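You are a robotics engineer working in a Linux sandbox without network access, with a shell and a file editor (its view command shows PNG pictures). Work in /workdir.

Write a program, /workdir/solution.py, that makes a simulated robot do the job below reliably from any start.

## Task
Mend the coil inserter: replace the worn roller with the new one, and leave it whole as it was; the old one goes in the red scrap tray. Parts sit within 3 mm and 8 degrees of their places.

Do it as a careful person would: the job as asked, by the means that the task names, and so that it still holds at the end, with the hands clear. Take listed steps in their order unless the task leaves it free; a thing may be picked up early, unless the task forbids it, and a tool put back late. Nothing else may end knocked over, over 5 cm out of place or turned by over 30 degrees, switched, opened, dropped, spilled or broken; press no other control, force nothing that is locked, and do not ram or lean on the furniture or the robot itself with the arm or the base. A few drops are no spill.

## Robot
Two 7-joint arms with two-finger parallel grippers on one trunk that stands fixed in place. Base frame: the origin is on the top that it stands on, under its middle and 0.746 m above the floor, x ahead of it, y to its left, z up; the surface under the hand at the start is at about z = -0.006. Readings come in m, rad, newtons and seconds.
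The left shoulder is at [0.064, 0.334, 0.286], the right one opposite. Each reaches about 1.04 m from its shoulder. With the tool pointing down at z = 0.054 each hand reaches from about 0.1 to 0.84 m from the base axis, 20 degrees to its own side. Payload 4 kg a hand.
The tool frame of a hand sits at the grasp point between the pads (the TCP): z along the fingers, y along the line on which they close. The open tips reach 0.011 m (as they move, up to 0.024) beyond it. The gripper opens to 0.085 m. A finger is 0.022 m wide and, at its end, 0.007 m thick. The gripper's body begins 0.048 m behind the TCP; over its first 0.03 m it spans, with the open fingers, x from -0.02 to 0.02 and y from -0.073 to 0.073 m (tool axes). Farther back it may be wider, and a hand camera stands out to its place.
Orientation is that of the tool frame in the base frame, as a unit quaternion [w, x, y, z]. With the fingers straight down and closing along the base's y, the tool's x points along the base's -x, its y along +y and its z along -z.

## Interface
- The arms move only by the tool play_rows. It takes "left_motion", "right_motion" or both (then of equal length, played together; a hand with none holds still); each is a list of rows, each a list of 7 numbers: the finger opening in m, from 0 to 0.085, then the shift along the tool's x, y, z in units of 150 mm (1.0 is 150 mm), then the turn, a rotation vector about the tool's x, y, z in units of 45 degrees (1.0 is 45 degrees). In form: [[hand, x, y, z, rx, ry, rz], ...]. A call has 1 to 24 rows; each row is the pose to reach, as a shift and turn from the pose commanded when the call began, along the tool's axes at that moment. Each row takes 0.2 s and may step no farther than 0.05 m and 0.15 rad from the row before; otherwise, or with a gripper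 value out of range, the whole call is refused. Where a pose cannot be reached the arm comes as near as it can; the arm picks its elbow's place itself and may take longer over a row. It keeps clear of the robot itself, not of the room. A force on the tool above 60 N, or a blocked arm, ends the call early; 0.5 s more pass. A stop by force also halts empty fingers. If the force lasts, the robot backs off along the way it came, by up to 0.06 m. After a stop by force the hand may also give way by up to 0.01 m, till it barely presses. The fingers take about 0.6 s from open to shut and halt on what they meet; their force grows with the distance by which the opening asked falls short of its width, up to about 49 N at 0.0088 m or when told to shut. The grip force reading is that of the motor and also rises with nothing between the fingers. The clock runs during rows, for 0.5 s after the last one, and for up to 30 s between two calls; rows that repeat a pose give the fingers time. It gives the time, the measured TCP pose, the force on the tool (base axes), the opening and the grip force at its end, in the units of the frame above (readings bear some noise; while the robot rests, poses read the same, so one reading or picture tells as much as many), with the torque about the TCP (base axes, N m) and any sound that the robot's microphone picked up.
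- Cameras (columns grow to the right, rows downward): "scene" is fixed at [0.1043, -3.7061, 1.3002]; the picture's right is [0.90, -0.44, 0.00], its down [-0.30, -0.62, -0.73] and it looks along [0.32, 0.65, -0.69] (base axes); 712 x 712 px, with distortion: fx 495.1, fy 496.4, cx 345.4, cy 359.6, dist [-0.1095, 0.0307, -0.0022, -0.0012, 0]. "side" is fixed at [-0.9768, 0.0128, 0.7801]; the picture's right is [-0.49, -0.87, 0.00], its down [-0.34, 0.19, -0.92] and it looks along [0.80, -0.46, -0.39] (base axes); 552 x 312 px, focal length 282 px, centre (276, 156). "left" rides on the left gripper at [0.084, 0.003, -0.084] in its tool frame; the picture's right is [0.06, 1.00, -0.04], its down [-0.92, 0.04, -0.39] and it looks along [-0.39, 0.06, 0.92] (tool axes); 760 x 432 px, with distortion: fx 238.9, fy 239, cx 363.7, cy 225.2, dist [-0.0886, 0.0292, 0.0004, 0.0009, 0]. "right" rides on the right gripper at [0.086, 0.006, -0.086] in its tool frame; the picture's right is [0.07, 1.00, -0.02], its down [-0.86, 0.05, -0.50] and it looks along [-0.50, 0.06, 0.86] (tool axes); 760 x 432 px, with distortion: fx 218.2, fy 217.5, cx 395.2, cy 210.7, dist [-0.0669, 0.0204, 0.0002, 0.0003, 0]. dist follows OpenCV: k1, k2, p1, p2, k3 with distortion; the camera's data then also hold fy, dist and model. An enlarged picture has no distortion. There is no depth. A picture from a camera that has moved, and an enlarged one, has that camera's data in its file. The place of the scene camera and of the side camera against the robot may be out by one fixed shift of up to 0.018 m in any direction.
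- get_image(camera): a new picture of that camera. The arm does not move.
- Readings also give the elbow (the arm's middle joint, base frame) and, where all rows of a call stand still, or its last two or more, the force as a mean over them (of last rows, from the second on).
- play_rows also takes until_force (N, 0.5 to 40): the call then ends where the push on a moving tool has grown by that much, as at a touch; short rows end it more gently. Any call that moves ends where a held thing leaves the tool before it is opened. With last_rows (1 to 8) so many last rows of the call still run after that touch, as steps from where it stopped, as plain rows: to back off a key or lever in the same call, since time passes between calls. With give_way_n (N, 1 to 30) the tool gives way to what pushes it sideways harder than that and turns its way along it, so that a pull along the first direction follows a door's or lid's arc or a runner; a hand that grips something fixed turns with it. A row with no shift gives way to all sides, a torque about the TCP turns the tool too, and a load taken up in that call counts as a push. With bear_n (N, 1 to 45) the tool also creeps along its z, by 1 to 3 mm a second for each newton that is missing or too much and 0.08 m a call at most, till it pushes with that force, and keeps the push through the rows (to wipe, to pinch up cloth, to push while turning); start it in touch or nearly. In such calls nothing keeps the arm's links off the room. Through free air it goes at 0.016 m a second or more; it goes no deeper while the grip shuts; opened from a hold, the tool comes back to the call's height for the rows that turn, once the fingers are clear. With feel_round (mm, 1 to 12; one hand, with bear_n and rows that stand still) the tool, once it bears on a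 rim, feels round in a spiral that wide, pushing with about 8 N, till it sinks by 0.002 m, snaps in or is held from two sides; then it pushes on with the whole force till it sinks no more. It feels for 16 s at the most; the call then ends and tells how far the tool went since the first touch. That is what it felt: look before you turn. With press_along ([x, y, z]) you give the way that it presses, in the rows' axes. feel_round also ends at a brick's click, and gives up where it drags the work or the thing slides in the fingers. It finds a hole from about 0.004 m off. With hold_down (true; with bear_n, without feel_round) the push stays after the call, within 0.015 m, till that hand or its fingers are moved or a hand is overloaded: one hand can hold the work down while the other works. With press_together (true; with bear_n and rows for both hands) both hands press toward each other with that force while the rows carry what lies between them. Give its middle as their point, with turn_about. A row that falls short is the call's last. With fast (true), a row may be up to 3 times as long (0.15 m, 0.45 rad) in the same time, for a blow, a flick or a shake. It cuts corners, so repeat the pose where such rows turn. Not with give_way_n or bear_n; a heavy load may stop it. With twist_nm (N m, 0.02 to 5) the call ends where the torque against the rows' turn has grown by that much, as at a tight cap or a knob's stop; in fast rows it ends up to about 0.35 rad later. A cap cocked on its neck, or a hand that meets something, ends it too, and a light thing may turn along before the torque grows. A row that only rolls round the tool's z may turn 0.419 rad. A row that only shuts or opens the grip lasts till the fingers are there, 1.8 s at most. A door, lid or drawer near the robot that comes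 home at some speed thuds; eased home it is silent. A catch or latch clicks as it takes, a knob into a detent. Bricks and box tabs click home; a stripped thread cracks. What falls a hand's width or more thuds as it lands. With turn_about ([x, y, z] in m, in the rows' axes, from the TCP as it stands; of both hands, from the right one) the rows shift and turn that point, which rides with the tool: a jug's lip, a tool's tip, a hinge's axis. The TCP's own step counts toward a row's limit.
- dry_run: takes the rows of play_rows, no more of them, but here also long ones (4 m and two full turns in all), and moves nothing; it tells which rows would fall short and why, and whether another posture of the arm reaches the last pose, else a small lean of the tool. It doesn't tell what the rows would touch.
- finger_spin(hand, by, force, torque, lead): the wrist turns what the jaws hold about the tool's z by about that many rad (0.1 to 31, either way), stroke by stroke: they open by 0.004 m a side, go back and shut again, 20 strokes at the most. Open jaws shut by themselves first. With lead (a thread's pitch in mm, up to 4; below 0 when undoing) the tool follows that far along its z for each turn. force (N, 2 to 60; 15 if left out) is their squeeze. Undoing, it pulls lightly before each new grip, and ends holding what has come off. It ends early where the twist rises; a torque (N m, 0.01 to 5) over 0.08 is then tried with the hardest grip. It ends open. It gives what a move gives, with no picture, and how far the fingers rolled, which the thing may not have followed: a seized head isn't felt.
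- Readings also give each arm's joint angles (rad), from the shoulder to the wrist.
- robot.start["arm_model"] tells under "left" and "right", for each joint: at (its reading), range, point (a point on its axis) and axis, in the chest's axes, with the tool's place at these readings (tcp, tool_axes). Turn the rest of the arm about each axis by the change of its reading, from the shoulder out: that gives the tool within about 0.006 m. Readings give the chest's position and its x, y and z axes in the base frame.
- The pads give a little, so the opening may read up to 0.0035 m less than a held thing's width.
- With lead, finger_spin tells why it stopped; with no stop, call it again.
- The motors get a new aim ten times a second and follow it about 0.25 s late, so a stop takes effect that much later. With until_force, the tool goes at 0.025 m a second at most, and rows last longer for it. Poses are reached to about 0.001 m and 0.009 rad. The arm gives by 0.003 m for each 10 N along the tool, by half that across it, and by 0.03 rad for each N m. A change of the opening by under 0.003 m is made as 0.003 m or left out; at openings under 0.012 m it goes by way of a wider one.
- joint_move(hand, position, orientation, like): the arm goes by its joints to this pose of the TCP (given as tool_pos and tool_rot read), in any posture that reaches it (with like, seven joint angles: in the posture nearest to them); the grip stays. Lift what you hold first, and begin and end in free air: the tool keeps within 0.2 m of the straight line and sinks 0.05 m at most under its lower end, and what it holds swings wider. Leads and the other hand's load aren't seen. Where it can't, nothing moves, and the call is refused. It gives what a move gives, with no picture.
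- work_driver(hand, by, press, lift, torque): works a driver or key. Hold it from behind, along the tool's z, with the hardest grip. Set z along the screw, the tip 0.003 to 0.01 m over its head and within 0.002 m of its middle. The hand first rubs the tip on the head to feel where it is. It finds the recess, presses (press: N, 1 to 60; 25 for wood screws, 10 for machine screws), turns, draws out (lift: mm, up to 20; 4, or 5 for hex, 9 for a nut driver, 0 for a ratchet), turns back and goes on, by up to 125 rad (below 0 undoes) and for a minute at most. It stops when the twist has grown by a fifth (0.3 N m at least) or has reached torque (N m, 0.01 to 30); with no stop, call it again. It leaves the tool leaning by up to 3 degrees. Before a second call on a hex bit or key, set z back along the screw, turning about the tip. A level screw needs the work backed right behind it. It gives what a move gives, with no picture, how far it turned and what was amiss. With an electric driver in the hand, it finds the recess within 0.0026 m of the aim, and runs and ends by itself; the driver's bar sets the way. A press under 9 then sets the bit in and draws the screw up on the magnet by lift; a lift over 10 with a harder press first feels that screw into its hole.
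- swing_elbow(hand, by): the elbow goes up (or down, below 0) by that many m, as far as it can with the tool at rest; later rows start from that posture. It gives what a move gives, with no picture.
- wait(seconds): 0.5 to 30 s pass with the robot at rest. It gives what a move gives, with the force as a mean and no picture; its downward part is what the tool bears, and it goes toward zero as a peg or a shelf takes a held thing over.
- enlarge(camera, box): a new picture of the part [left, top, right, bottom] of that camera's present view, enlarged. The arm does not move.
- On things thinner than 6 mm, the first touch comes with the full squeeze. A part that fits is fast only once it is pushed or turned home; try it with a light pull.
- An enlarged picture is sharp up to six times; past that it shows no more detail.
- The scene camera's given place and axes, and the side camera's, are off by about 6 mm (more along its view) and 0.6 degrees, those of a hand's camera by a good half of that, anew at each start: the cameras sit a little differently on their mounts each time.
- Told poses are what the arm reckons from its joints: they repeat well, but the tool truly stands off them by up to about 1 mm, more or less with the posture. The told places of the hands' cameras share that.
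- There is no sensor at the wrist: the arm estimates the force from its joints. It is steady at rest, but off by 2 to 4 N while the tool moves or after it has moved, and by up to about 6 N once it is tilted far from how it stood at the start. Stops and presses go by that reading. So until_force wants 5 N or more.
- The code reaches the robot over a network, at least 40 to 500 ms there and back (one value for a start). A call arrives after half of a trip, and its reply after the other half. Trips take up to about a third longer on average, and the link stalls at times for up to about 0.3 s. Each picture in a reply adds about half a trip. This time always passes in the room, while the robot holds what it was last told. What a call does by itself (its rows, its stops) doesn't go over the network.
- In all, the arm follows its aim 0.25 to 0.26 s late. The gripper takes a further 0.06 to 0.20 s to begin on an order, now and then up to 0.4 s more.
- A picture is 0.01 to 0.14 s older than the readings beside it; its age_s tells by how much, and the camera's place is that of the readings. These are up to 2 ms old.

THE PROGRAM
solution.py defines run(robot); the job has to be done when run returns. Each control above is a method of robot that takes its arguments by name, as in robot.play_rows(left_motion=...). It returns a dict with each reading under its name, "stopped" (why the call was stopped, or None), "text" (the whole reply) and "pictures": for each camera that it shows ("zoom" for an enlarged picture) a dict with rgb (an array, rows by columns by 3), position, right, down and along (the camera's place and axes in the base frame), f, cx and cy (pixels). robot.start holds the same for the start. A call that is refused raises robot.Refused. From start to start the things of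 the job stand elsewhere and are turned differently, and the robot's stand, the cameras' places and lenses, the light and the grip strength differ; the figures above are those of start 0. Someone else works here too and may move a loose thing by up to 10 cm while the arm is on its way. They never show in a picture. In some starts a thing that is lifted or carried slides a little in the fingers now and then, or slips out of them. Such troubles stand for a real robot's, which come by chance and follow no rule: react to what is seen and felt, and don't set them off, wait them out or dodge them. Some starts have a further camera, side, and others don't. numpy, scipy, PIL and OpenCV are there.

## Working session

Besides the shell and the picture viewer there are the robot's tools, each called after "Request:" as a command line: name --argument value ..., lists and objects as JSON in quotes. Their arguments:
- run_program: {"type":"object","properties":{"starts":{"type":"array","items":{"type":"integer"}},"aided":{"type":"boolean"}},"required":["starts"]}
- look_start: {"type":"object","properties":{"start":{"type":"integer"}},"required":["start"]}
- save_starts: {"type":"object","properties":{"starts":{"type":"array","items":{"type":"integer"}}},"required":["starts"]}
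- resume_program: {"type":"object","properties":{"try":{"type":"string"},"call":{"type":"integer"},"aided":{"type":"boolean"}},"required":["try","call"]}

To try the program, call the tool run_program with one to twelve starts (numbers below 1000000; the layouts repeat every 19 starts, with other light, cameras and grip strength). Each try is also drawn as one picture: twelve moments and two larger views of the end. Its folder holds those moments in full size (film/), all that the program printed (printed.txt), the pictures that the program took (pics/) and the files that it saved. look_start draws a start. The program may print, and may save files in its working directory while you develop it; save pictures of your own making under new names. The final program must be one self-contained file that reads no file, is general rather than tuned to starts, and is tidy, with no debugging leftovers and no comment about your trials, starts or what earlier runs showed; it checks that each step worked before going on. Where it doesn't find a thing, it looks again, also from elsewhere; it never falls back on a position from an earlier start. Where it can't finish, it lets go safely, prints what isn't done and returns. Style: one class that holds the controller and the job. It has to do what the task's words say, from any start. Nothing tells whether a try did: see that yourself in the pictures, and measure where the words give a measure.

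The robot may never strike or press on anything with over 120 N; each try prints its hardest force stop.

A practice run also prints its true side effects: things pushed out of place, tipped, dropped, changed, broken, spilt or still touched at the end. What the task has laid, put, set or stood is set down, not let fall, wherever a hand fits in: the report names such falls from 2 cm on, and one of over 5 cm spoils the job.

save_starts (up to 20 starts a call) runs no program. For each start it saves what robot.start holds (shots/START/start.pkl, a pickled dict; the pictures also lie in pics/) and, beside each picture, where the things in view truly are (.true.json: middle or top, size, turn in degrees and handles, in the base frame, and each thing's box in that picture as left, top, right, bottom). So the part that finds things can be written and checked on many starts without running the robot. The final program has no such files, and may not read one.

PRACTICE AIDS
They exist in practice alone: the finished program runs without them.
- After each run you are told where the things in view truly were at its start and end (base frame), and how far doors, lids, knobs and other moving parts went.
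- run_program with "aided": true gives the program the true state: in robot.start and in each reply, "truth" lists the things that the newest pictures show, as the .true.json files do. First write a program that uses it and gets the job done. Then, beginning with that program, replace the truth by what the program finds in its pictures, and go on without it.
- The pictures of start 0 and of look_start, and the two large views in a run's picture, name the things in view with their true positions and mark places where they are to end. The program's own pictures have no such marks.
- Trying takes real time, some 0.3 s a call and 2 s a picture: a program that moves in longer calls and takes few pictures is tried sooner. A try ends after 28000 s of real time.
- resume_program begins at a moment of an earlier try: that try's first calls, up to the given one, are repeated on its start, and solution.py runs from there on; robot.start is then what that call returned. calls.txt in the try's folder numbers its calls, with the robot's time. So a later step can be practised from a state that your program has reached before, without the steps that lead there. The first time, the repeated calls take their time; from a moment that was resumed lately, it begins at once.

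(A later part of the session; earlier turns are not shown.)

```bash
cd /workdir; cat dev/head.py
```

```text
"""Replace the worn roller of the coil inserter.

The two bearing clips are pulled and stood on the bench, the worn roller is laid in the red
tray, the new one is lowered into the bearings and the clips are pressed home again. Things
are located by fitting their outlines to the edges in the hand cameras' pictures.

Lengths are in metres and angles in radians; poses are 4 x 4 matrices in the base frame.
"""
import functools
import itertools
from types import SimpleNamespace

import cv2
import numpy as np
from numpy.lib.stride_tricks import sliding_window_view
from numpy.linalg import inv, norm
from scipy.ndimage import maximum_filter1d, uniform_filter1d
from scipy.spatial.transform import Rotation

OPEN = 0.085                    # widest finger opening
FINGER_PLAY = 0.009             # by how much the fingers open wider than what they take
WRIST_REACH = (0.252, 0.73)     # usable distances from shoulder to wrist
SURVEY_HEIGHT = 0.37            # tool height that clears the leaflets
SEARCH_HEIGHT = 0.23            # tool height for a closer look at the bench
CLEAR_HEIGHT = 0.165            # tool height that clears the inserter
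CLUTTER_HEIGHT = 0.032          # the small things on the bench are no taller
TOUCH = 6                       # N, felt as contact
LIFT = 20                       # N, the hardest pull on a loose part
HARDEST_PUSH = 50               # N, on a clip
GIVE = 0.0004                   # m per N, by which the pushing hand gives way sideways
REGRASP = 3                     # awkwardness of setting a part down and taking it anew
DEAD_END = 8                    # awkwardness of a pose that the arm has failed to reach
UPRIGHT = 0.99                  # cosine of the most that an upright clip leans
GOOD_FIT = 0.6                  # share of an outline that has to lie on edges
FOUND_FIT = 0.72                # share that tells a thing from others that look like it
SURE_FIT = 0.88                 # share that makes a further search needless
PLAN_STEP = 0.002               # pixel size of pictures redrawn as seen from above
CHART_STEP = 0.001              # cell size and width of the map of heights
CHART_SIZE = 1600
STENCIL_STEP = 0.0014           # pixel size and width of the clip's stencils
STENCIL_SIZE = 38
TRIES = 10


# ---------------------------------------------------------------------------- poses

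def frame(shift=(0, 0, 0), turn=(0, 0, 0)):
    pose = np.eye(4)
    pose[:3, :3] = Rotation.from_rotvec(turn).as_matrix()
    pose[:3, 3] = shift
    return pose


def apply(pose, points):
    return np.asarray(points) @ pose[:3, :3].T + pose[:3, 3]


def raised(pose, height):
    return frame((0, 0, height)) @ pose


def heading(pose):
    return np.arctan2(pose[1, 0], pose[0, 0])


def distance(a, b):
    return norm(a[:3, 3] - b[:3, 3])


def angle(a, b):
    return np.arccos(np.clip((np.sum(a[:3, :3] * b[:3, :3]) - 1) / 2, -1, 1))


def facing(direction, along=(1, 0, 0)):
    """Axes with z in the given direction and x as near as can be to along."""
    z = direction / norm(direction)
    y = np.cross(z, along) / norm(np.cross(z, along))
    return np.c_[np.cross(y, z), y, z]


def square_frame(centre, along, upward):
    """The pose with x in the given direction and z as near as can be to upward."""
    pose = frame(centre)
    pose[:3, :3] = facing(np.cross(along, np.cross(upward, along)), along)
    return pose


def sighted_at(eye, point, height):
    """The place at that height on the line of sight from the eye through the point."""
    return eye + (point - eye) * (height - eye[2]) / (point[2] - eye[2])


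def in_line(eye, pose, other):
    """Whether two poses appear at the same place from the eye."""
    return norm(sighted_at(eye, pose[:3, 3], other[2, 3]) - other[:3, 3]) < 0.012


FINGERS_DOWN = frame(turn=(0, np.pi, 0))
HALF_TURN = frame(turn=(0, 0, np.pi))


def hand_pose(position, yaw, roll=0.0, pitch=0.0):
    """A tool pose with the fingers down, leaning by roll and by pitch about the closing line."""
    turn = Rotation.from_euler("ZXY", (yaw, roll, pitch)).as_rotvec()
    return frame(position, turn) @ FINGERS_DOWN


def hand_angles(pose):
    return Rotation.from_matrix((pose @ FINGERS_DOWN)[:3, :3]).as_euler("ZXY")


# ---------------------------------------------------------------------------- shapes
# A shape is a list of convex solids, each with the way it stands out from its background.
# The inserter and its parts share one scale, which is measured. Its frame sits in the middle
# of the roller, with x along the roller and y toward the motor housing.

def block(size, centre=(0, 0, 0), radius=0.0):
    """Points that span a box, with its edges rounded to the radius."""
    signs = np.array(list(itertools.product((-1, 1), repeat=3)))
    if not radius:
        return signs * np.array(size) / 2 + centre
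    octant = np.array([k for k in itertools.product(range(4), repeat=3) if sum(k) == 3])
    corner = np.array(size) / 2 - radius + radius * octant / norm(octant, axis=1)[:, None]
    return (signs[:, None] * corner).reshape(-1, 3) + centre


def rod(start, end, radius, chamfer):
    """Points that span a chamfered cylinder along x."""
    rings = ((start, radius - chamfer), (start + chamfer, radius),
             (end - chamfer, radius), (end, radius - chamfer))
    return np.array([(x, r * np.cos(a), r * np.sin(a))
                     for x, r in rings for a in np.arange(32) * np.pi / 16])


def basin(size, radius, draft):
    """Points that span a box with round corners, narrower at the bottom by the draft."""
    x, y, z = np.array(size) / 2 - (radius, radius, 0)
    return np.array([(i * (x + r * np.cos(a)), j * (y + r * np.sin(a)), height)
                     for r, height in ((radius, z), (radius - draft, -z))
                     for a in np.arange(5) * np.pi / 8 for i in (-1, 1) for j in (-1, 1)])


AXLE_HEIGHT = 0.066
DECK_HEIGHT = 0.038
ROLLER_RADIUS = 0.018
WALL_LINE = 0.3                 # the wall stands at least this far behind the roller
LEAFLET_LINE = 0.2              # what appears farther back than this is printed on a leaflet
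CLIP_RANGE = 0.3                # how far from its last place a clip is sought
BODY = [block((0.22, 0.11, DECK_HEIGHT), (0, 0.02, -0.047)),
        block((0.21, 0.029, 0.056), (0, 0.0595, 0))]
BEARINGS = [block((0.023, 0.036, 0.046), (x, 0, -0.005)) for x in (-0.0885, 0.0885)]
# The room to leave behind the inserter, for the leaning leaflets and for the wall.
BACKDROP = [block((3, 1, 0), (0, y + 0.5, top - AXLE_HEIGHT)) for y, top in
            ((0.13, 0.05), (0.145, 0.1), (0.16, 0.15), (0.18, 0.21), (0.2, 0.29), (WALL_LINE, 1))]
CLIP_SEATS = ((-0.085, 0, 0.026), (0.085, 0, 0.026))
CAP = block((0.0158, 0.0355, 0.0158), radius=0.002)
TONGUE = np.r_[block((0.0138, 0.0097, 0.012), (0, 0, -0.011)),
               block((0.0138, 0.0067, 0), (0, 0, -0.0198))]
CLIP = [(CAP, "dark"), (TONGUE, "dark")]
SHADED_CLIP = [(CAP, "any"), (TONGUE, "any")]
SHAFTS = [(rod(x, x + 0.0218, 0.0049, 0.0003), "any") for x in (-0.0948, 0.073)]
DRUM = rod(-0.075, 0.075, ROLLER_RADIUS, 0.0018)
WORN_ROLLER = [(DRUM, "any")] + SHAFTS
NEW_ROLLER = [(DRUM, "warm")] + SHAFTS
VENTS = [(block((0.003, 0.019, 0), (0.0014 + 0.01 * k, 0.0595, 0.0287)), "dark")
         for k in range(-6, 7)]
PRONGS = [block((0.016, 0.0108, 0), (0, y, -0.008)) for y in (-0.0126, 0.0126)]
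TRAY_SIZE = np.array((0.238, 0.091, 0.028))
TRAY_FLOOR = 0.004
TRAY = [(basin(TRAY_SIZE, 0.009, 0.005), "warm")]
TRAY_WALLS = [block(size, side * (TRAY_SIZE - size) / 2) for side in (-1, 1)
              for size in (TRAY_SIZE * (0.02, 1, 1), TRAY_SIZE * (1, 0.05, 1))]
# How a clip lies on a level top: on its tongue, side, corner, end or back; and how it may be
# propped up elsewhere.
CLIP_RESTS = np.radians(((0, 0, 0), (0, 90, 0), (41, 0, 0), (90, 0, 0), (0, 180, 0)))
CLIP_SLANTS = np.radians([(tilt * np.cos(way), tilt * np.sin(way), 0)
                          for tilt, count in ((25, 3), (55, 5), (90, 6), (125, 5), (155, 3))
                          for way in (np.arange(count) + 0.5) * np.pi / count])
# Tool poses on a clip: on its ends or on its sides, and from every eighth of a turn about them.
CLIP_HOLDS = [hand_pose((0, 0, 0), yaw, 0, pitch) @ frame((0, 0, -0.022))
              for yaw in np.arange(4) * np.pi / 2 for pitch in np.arange(8) * np.pi / 4]


def fingertip(opening):
    """How far the tips reach beyond the grasp point; they swing on links 57 mm long."""
    return np.sqrt(0.057 ** 2 - (opening / 2 - 0.005) ** 2) - 0.0322


def pad_shape(opening):
    """The rubber pads and the light edges of their backing plates, in the tool frame."""
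    tip, shape = fingertip(opening), []
    edge = [(0.006 + 0.005 * np.cos(a), tip - 0.005 + 0.005 * np.sin(a))
            for a in np.linspace(0, np.pi / 2, 7)] + [(0.011, tip - 0.0375)]
    for side in (-1, 1):
        face, joint, back = side * (opening / 2 + np.array((0.0003, 0.0018, 0.0068)))
        rubber = [(s * x, y, z) for x, z in edge for s in (-1, 1) for y in (face, joint)]
        plate = [(x, y, z) for x, z in edge if x > 0.009 for y in (joint, back)]
        shape += [(np.array(rubber), "dark"), (np.array(plate), "any")]
    return shape


def gripper_solids(opening):
    """Palm, fingers and finger links, in the tool frame."""
    tip, half = fingertip(opening), opening / 2
    solids = [block((0.08, 0.08, 0.02), (0, 0, -0.08))]
    for side in (-1, 1):
        solids.append(np.concatenate(
            [block((0.024, thick, 0), (0, side * (half + thick / 2), tip - back))
             for back, thick in ((0, 0.008), (0.012, 0.009), (0.022, 0.013), (0.04, 0.016))]))
        solids.append(np.r_[block((0.04, 0.026, 0.012), (0, side * (half + 0.014), tip - 0.042)),
                            block((0.04, 0.066, 0.01), (0, side * 0.04, -0.075))])
    return solids


@functools.cache
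def hand_points(opening):
    """Points on the gripper, its camera and the wrist, which have to stay off the things below."""
    gripper = np.concatenate(gripper_solids(opening))
    camera = [block((0, 0.06, 0.03), (x, 0, -0.095)) for x in (0.062, 0.075, 0.089, 0.102)]
    wrist = [block((0.12, 0.08, 0), (-0.01, 0, -z / 100)) for z in range(12, 34, 3)]
    body = np.concatenate(camera + wrist)
    points = np.r_[np.linspace(gripper, gripper * (-1, 1, 1), 3).reshape(-1, 3),
                   np.linspace(body, body * (1, -1, 1), 5).reshape(-1, 3)]
    return np.unique(points, axis=0)


def chart_cells(points):
    return np.round(points[:, :2] / CHART_STEP + CHART_SIZE / 2).astype(np.int32)


# ---------------------------------------------------------------------------- outline fitting

def camera_view(picture):
    """A picture with its gradients, its camera and, as covers, the solids that hide part of it."""
    image = cv2.GaussianBlur(np.asarray(picture["rgb"], np.float32), (0, 0), 0.9)
    return SimpleNamespace(
        image=image, dx=cv2.Sobel(image, -1, 1, 0) / 8, dy=cv2.Sobel(image, -1, 0, 1) / 8,
        eye=np.array(picture["position"]),
        axes=np.c_[picture["right"], picture["down"], picture["along"]],
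        focal=np.array((picture["f"], picture.get("fy", picture["f"]))),
        centre=np.array((picture["cx"], picture["cy"])) - 0.5,
        dist=picture.get("dist", np.zeros(5)), extent=np.array(image.shape[1::-1]), covers=[])


def pinhole(view, points):
    local = (points - view.eye) @ view.axes
    return local[:, :2] / np.maximum(local[:, 2:], 1e-3)


def project(view, points):
    x, y = np.clip(pinhole(view, points), -4, 4).T
    k1, k2, p1, p2, k3 = view.dist
    r = x * x + y * y
    gain = 1 + r * (k1 + r * (k2 + r * k3))
    return np.c_[x * gain + 2 * p1 * x * y + p2 * (r + 2 * x * x),
                 y * gain + 2 * p2 * x * y + p1 * (r + 2 * y * y)] * view.focal + view.centre


def in_picture(view, pixels, border=3):
    return ((pixels > border) & (pixels < view.extent - 1 - border)).all(axis=-1)


def sample(image, pixels):
    return cv2.remap(image, pixels.astype(np.float32), None, cv2.INTER_LINEAR)


def silhouette(view, solid):
    """The outline of a convex solid: corner indices, corners, side lengths and side normals."""
    flat = (pinhole(view, solid) * view.focal).astype(np.float32)
    order = cv2.convexHull(flat, returnPoints=False).ravel()
    sides = np.roll(flat[order], -1, axis=0) - flat[order]
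    lengths = norm(sides, axis=1) + 1e-9
    return order, flat[order], lengths, sides[:, ::-1] * (1, -1) / lengths[:, None]


def outside(view, points, hull):
    """By how many pixels the points appear outside a silhouette."""
    _, corners, _, normals = hull
    return ((pinhole(view, points) * view.focal) @ normals.T - (corners * normals).sum(1)).max(1)


def outline(view, solids, count=260):
    """Evenly spread marks on the visible outline of the solids, its share and its length.

    A mark is its solid's number, two vertex numbers and its place between these vertices.
    """
    hulls = [silhouette(view, solid) for solid in solids]
    spacing = max(1.5, sum(hull[2].sum() for hull in hulls) / count)
    marks, base = [], 0
    for number, (order, _, lengths, _) in enumerate(hulls):
        run = np.r_[0, np.cumsum(lengths)]
        along = np.arange((0.1 + 0.618 * number) % 1 * spacing, run[-1], spacing)
        side = np.searchsorted(run, along) - 1
        marks.append(np.c_[np.full(len(side), number), base + order[side],
                           base + np.roll(order, -1)[side], (along - run[side]) / lengths[side]])
        base += len(solids[number])
    marks = np.concatenate(marks)
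    points = mark_points(marks, np.concatenate(solids))
    for number, hull in enumerate(hulls):
        keep = (marks[:, 0] == number) | (outside(view, points, hull) > -1)
        marks, points = marks[keep], points[keep]
    seen = in_picture(view, project(view, points))
    for cover in view.covers:
        seen &= outside(view, points, silhouette(view, cover)) > 2
    length = np.sum((points[seen] - view.eye) @ view.axes[:, 2]) * spacing / view.focal[0]
    return marks[seen], seen.sum() / max(len(seen), 1), length


def mark_points(marks, vertices, nudge=0.0):
    first, second = vertices[marks[:, 1].astype(int)], vertices[marks[:, 2].astype(int)]
    return first + (marks[:, 3:] + nudge) * (second - first)


def edge_profiles(view, pixels, normals, tones, reach):
    """Edge strength along each normal, counting only edges that suit the mark's tone."""
    line = pixels[:, None] + np.arange(-reach, reach + 1)[:, None] * normals[:, None]
    dx, dy = sample(view.dx, line), sample(view.dy, line)
    nx, ny = normals.T[:, :, None, None]
    across, along = dx * nx + dy * ny, dy * nx - dx * ny
    vivid = 2 * np.eye(3) - 1 / 3
    strength = (norm(across @ vivid, axis=2) - norm(along @ vivid, axis=2)) / np.sqrt(3)
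    for tone, mixes in (("dark", np.eye(3)), ("warm", np.c_[[-0.7, 0.45, 0.25]])):
        rows = tones == tone
        strength[rows] = (across[rows] @ mixes - np.abs(along[rows] @ mixes)).max(axis=2)
    return np.maximum(strength, 0)


def edge_peaks(profiles):
    """The weight of each edge in the profiles and its exact offset from their middle."""
    before, after = np.roll(profiles, 1, axis=1), np.roll(profiles, -1, axis=1)
    peak = (profiles >= maximum_filter1d(profiles, 5, axis=1)) & (profiles > 1)
    fraction = (after - before) / (2 * np.maximum(2 * profiles - before - after, 1e-6))
    offsets = np.arange(profiles.shape[1]) - profiles.shape[1] // 2 + np.clip(fraction, -0.5, 0.5)
    return peak * profiles / (profiles + 2.5), offsets


def best_step(weights, slopes):
    """The step within the unit box that puts most marks on edges, sought from coarse to fine."""
    random = np.random.default_rng(0)
    count, size = slopes.shape
    steps, cell = random.uniform(-1, 1, (8000, size)), 2 / 8000 ** (1 / size)
    reach, pixels = weights.shape[1] // 2, np.sqrt(np.mean(np.sum(slopes ** 2, axis=1)))
    while True:
        width = 2 * int(0.25 * cell * pixels) + 3
        spread = uniform_filter1d(maximum_filter1d(weights, width, axis=1), width, axis=1)
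        at = np.clip(steps @ slopes.T + reach + 0.5, 0, 2 * reach).astype(int)
        score = spread[np.arange(count), at].mean(axis=1) - 0.02 * np.mean(steps ** 2, axis=1)
        steps = steps[np.argsort(-score)[:80]]
        if cell * pixels < 1.5:
            return steps[0]
        near = np.repeat(steps, 30, axis=0)
        steps = np.r_[steps, np.clip(near + random.normal(0, cell / 2.5, near.shape), -1, 1)]
        cell /= 1.7


def polish(step, weights, offsets, slopes, slack):
    """Refine a step by robust least squares; also give the share of marks that are on edges."""
    rows = np.arange(len(slopes))
    for width in (2 * slack, 1.5 * slack, slack, slack):
        misses = offsets - (slopes @ step)[:, None]
        trust = weights * np.exp(-(misses / width[:, None]) ** 2)
        nearest = trust.argmax(axis=1)
        trust, miss = trust[rows, nearest], misses[rows, nearest]
        normal = slopes.T @ (slopes * trust[:, None]) + 4 * np.eye(len(step))
        step = step + np.linalg.solve(normal, slopes.T @ (trust * miss) - 4 * step)
    return step, np.mean((np.abs(miss) < slack) * np.minimum(weights[rows, nearest] / 0.45, 1))


def fit(views, shape, pose, size, shift, turn, grow=(), axes=None):
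    """Fit a shape to the views' edges.

    It may shift and turn by as much as given, along its own axes or the given ones, and its
    size may change by each row of grow. The result holds its pose and size, the share and the
    length of its outline that are visible and, as support, the share of that which lies on edges.
    """
    to_own = np.eye(3) if axes is None else axes.T @ pose[:3, :3]
    freedom = np.zeros((6 + len(grow), 9))
    freedom[:3, :3], freedom[3:6, 3:6] = np.diag(shift) @ to_own, np.diag(turn) @ to_own
    freedom[6:, 6:] = np.reshape(grow, (-1, 3))
    freedom = freedom[freedom.any(axis=1)]
    points = np.concatenate([solid for solid, _ in shape])
    cuts = np.cumsum([len(solid) for solid, _ in shape])[:-1]
    tones = np.array([tone for _, tone in shape])

    def placed(change):
        return apply(pose @ frame(change[:3], change[3:6]), points * size * (1 + change[6:]))

    change = np.zeros(9)
    for moves in (freedom, freedom / 4):
        vertices = placed(change)
        outlines, shares, lengths = zip(*(outline(one, np.split(vertices, cuts)) for one in views))
        if min(len(marks) for marks in outlines) < 20:
            return SimpleNamespace(pose=pose, size=size, support=0.0, visible=0.0, length=0.0)
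        slopes, slack, probes = [], [], []
        for view, marks in zip(views, outlines):
            spots = mark_points(marks, vertices)
            pixels = project(view, spots)
            sides = project(view, mark_points(marks, vertices, 0.01)) - pixels
            normals = sides[:, ::-1] * (1, -1) / (norm(sides, axis=1)[:, None] + 1e-12)
            moved = [project(view, mark_points(marks, placed(change + m / 10))) for m in moves]
            slopes.append(10 * ((moved - pixels) * normals).sum(axis=2).T)
            slack.append(np.maximum(1.3, 0.0004 * view.focal[0] / norm(spots - view.eye, axis=1)))
            probes.append((view, pixels, normals, tones[marks[:, 0].astype(int)]))
        slopes = np.concatenate(slopes)
        reach = int(min(np.abs(slopes).sum(axis=1).max(), 200)) + 5
        weights, offsets = edge_peaks(np.concatenate([edge_profiles(*p, reach) for p in probes]))
        step, support = polish(best_step(weights, slopes), weights, offsets, slopes,
                               np.concatenate(slack))
        change = change + step @ moves
    return SimpleNamespace(pose=pose @ frame(change[:3], change[3:6]),
                           size=size * (1 + change[6:]), support=support,
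                           visible=min(shares), length=sum(lengths))


def evidence(found):
    """How much of the picture a fit explains."""
    return max(found.support - 0.35, 0.001) * found.length


# ---------------------------------------------------------------------------- searching

def plan_view(view, centre, radius):
    """The picture redrawn on the level plane through centre: image, validity and points."""
    ticks = np.arange(-radius, radius + PLAN_STEP / 2, PLAN_STEP)
    grid = np.stack(np.meshgrid(ticks, ticks, 0), axis=-1)[:, :, 0] + centre
    pixels = project(view, grid.reshape(-1, 3)).reshape(len(ticks), -1, 2)
    valid = in_picture(view, pixels)
    for cover in view.covers:
        valid[valid] = outside(view, grid[valid], silhouette(view, cover)) > 2
    return sample(view.image, pixels) + 4, valid, grid


def patch(image, length, width, x=0.0, y=0.0):
    """At each pixel of a plan view, the mean over a rectangle that lies at x, y from it."""
    size = [2 * int(side / PLAN_STEP / 2) + 1 for side in (length, width)]
    return np.roll(cv2.blur(image, size), (-round(y / PLAN_STEP), -round(x / PLAN_STEP)), (0, 1))


def darkness(image):
    return -np.log(image.max(axis=-1) / 150)


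def dullness(image):
    return darkness(image) + image.min(axis=-1) / image.max(axis=-1)


def orangeness(image):
    red, green, blue = np.moveaxis(image, -1, 0)
    return np.minimum(red - green, 2 * (green - blue)) / (red / 2 + 100)


def redness(image):
    red, green, blue = np.moveaxis(image, -1, 0)
    return (red - green - np.abs(green - blue)) / red


def bar_score(length, width, slack):
    """A detector for a bar along x with an edge on all four sides, each within slack."""
    band = 2 * round(slack / PLAN_STEP) + 1

    def score(image):
        dy, dx = np.gradient(image)
        unit, edges = np.hypot(dx, dy) + 0.02, []
        for side in (-1, 1):
            flank = patch((-side * dy - np.abs(dx) / 2) / unit, 0.7 * length, 0, y=side * width / 2)
            end = patch((-side * dx - np.abs(dy) / 2) / unit, 0, 0.6 * width, x=side * length / 2)
            edges += [cv2.dilate(flank, np.ones((band, 1))), cv2.dilate(end, np.ones((1, band)))]
        return np.mean(edges, axis=0) + np.minimum(edges[0], edges[2])
    return score


def vent_score(image):
    """A detector for the row of vent slots along x."""
    phase = 2 * np.pi * np.arange(image.shape[1]) * PLAN_STEP / 0.01
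    detail = image - patch(image, 0.01, 0)
    ripple = np.hypot(*(patch(detail * wave(phase), 0.04, 0.014) for wave in (np.cos, np.sin)))
    row = np.min([patch(ripple, 0, 0, x) for x in (-0.044, 0, 0.044)], axis=0)
    return row - np.mean([patch(ripple, 0.08, 0, y=y) for y in (-0.02, 0.02)], axis=0)


def groove_score(image):
    """A detector for a row of grooves along x, 10 mm apart."""
    phase = 2 * np.pi * np.arange(image.shape[1]) * PLAN_STEP / 0.01
    detail = image - patch(image, 0.01, 0)
    detail /= patch(np.abs(detail), 0.01, 0) + 0.005
    ripple = np.hypot(*(patch(detail * wave(phase), 0.04, 0.014) for wave in (np.cos, np.sin)))
    row = np.min([patch(ripple, 0, 0, x) for x in (-0.04, 0, 0.04)], axis=0)
    middle, *sides = (patch(ripple, 0.08, 0, y=y) for y in (0, -0.03, 0.03))
    return row + middle - np.mean(sides, axis=0)


def scan(view, centre, radius, tint, score, count):
    """The strongest responses of a detector around centre, each with its level pose."""
    image, valid, grid = plan_view(view, centre, radius)
    if not valid.any():
        return []
    tinted = tint(image)
    tinted = np.where(valid, tinted, np.median(tinted[valid])).astype(np.float32)
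    degrees, scores = np.arange(0, 180, 4), []
    for degree in degrees:
        turn = cv2.getRotationMatrix2D(((len(grid) - 1) / 2,) * 2, float(degree), 1)
        turned = cv2.warpAffine(tinted, turn, valid.shape, borderMode=cv2.BORDER_REPLICATE)
        scores.append(cv2.warpAffine(score(turned).astype(np.float32), turn, valid.shape,
                                     flags=cv2.INTER_LINEAR | cv2.WARP_INVERSE_MAP))
    yaws = np.radians(degrees)[np.argmax(scores, axis=0)]
    best = np.max(scores, axis=0) * valid * (norm(grid - centre, axis=2) < radius - 0.04)
    found = []
    while len(found) < count and best.max() > 0:
        at = np.unravel_index(best.argmax(), best.shape)
        found.append((best[at], frame(grid[at], (0, 0, yaws[at]))))
        best[norm(grid - grid[at], axis=2) < 0.035] = 0
    return found


def edge_features(slope):
    """Complex slopes as channels: their direction with and without its sign."""
    unsigned = slope ** 2 / (np.abs(slope) + 1e-9)
    return np.array((slope.real, slope.imag, unsigned.real, unsigned.imag), np.float32)


def slope_of(image):
    down, right = np.gradient(image)
    return right + 1j * down


def clip_stencil(turn):
    """The edges that a clip, so turned, shows when it is seen along z."""
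    mask = np.zeros((4 * STENCIL_SIZE,) * 2, np.float32)
    for solid, _ in CLIP:
        flat = 4 * (solid @ turn[:2].T / STENCIL_STEP + STENCIL_SIZE / 2)
        cv2.fillConvexPoly(mask, cv2.convexHull(flat.astype(np.int32)), 1)
    slope = slope_of(cv2.resize(mask, (STENCIL_SIZE,) * 2, interpolation=cv2.INTER_AREA))
    return edge_features(slope).ravel() / np.sqrt(np.abs(slope).sum())


def edge_windows(view, centre, across, margin):
    """The view's edges in windows of a stencil's size, shifted round centre by up to margin."""
    width = STENCIL_SIZE + 2 * margin
    ticks = (np.arange(3 * width) + 0.5) / 3 - width / 2
    grid = centre + np.stack(np.meshgrid(ticks, ticks), axis=-1).reshape(-1, 2) @ across
    image = darkness(sample(view.image, project(view, grid).reshape(len(ticks), -1, 2)) + 4)
    soft = slope_of(cv2.resize(image, (width, width), interpolation=cv2.INTER_AREA))
    fine = slope_of(image)
    crest = np.maximum(np.abs(fine) - cv2.blur(np.abs(fine), (7, 7)), 0)
    sharp = edge_features(np.exp(1j * np.angle(fine)) * crest / (crest + 0.005))[2:]
    sharp = sharp.reshape(2, width, 3, width, 3).mean(axis=(2, 4))
    edges = np.r_[edge_features(soft / (np.abs(soft) + 0.02))[:2],
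                  sharp / (norm(sharp, axis=0) + 0.1)]
    windows = sliding_window_view(edges, (STENCIL_SIZE,) * 2, (1, 2))
    return np.moveaxis(windows, 0, 2).reshape((2 * margin + 1) ** 2, -1)


def clip_guesses(view, centres, scale, tilts):
    """The poses of a clip that best explain the view at centres on one line of sight."""
    axes, margin, guesses = facing(centres[0] - view.eye), 8, []
    across = axes[:, :2].T * STENCIL_STEP * scale
    yaws = Rotation.from_rotvec(np.radians([(0, 0, yaw) for yaw in range(0, 360, 10)]))
    turns = np.concatenate([(yaws * Rotation.from_rotvec(tilt)).as_matrix() for tilt in tilts])
    stencils = np.array([clip_stencil(axes.T @ turn) for turn in turns])
    for centre in centres:
        merits = stencils @ edge_windows(view, centre, across, margin).T
        for number in np.argsort(-merits.max(axis=1))[:6]:
            row, column = divmod(merits[number].argmax(), 2 * margin + 1)
            pose = frame(centre + np.array((column - margin, row - margin)) @ across)
            pose[:3, :3] = turns[number]
            guesses.append((merits[number].max(), pose))
    return sorted(guesses, key=lambda guess: -guess[0])[:12]


def roller_guesses(view, centres, along):
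    """Poses of a roller that appears at the centres in that direction, level or tilted."""
    return [square_frame(centre, along, view.eye - centre) @ frame(turn=(0, tilt, 0))
            for centre in centres for tilt in (0, -0.3, 0.3, -0.6, 0.6)]


def grooved(view, pose, size):
    """How plainly a drum at that pose shows the worn roller's grooves, from 0 to 1."""
    pose = square_frame(pose[:3, 3], pose[:3, 0], view.eye - pose[:3, 3])
    around, along = np.meshgrid(np.linspace(-0.6, 0.6, 15), np.arange(-65, 65) / 1000)
    points = np.dstack((along, ROLLER_RADIUS * np.sin(around), ROLLER_RADIUS * np.cos(around)))
    pixels = project(view, apply(pose, points.reshape(-1, 3) * size))
    profile = darkness(sample(view.image, pixels.reshape(*along.shape, 2)) + 4).mean(axis=1)
    ripples = np.fft.rfft((profile - uniform_filter1d(profile, 10))[10:-10].reshape(-1, 10))[:, 1]
    return abs(np.mean(ripples / (np.abs(ripples) + 0.005)))


# ---------------------------------------------------------------------------- the job
```

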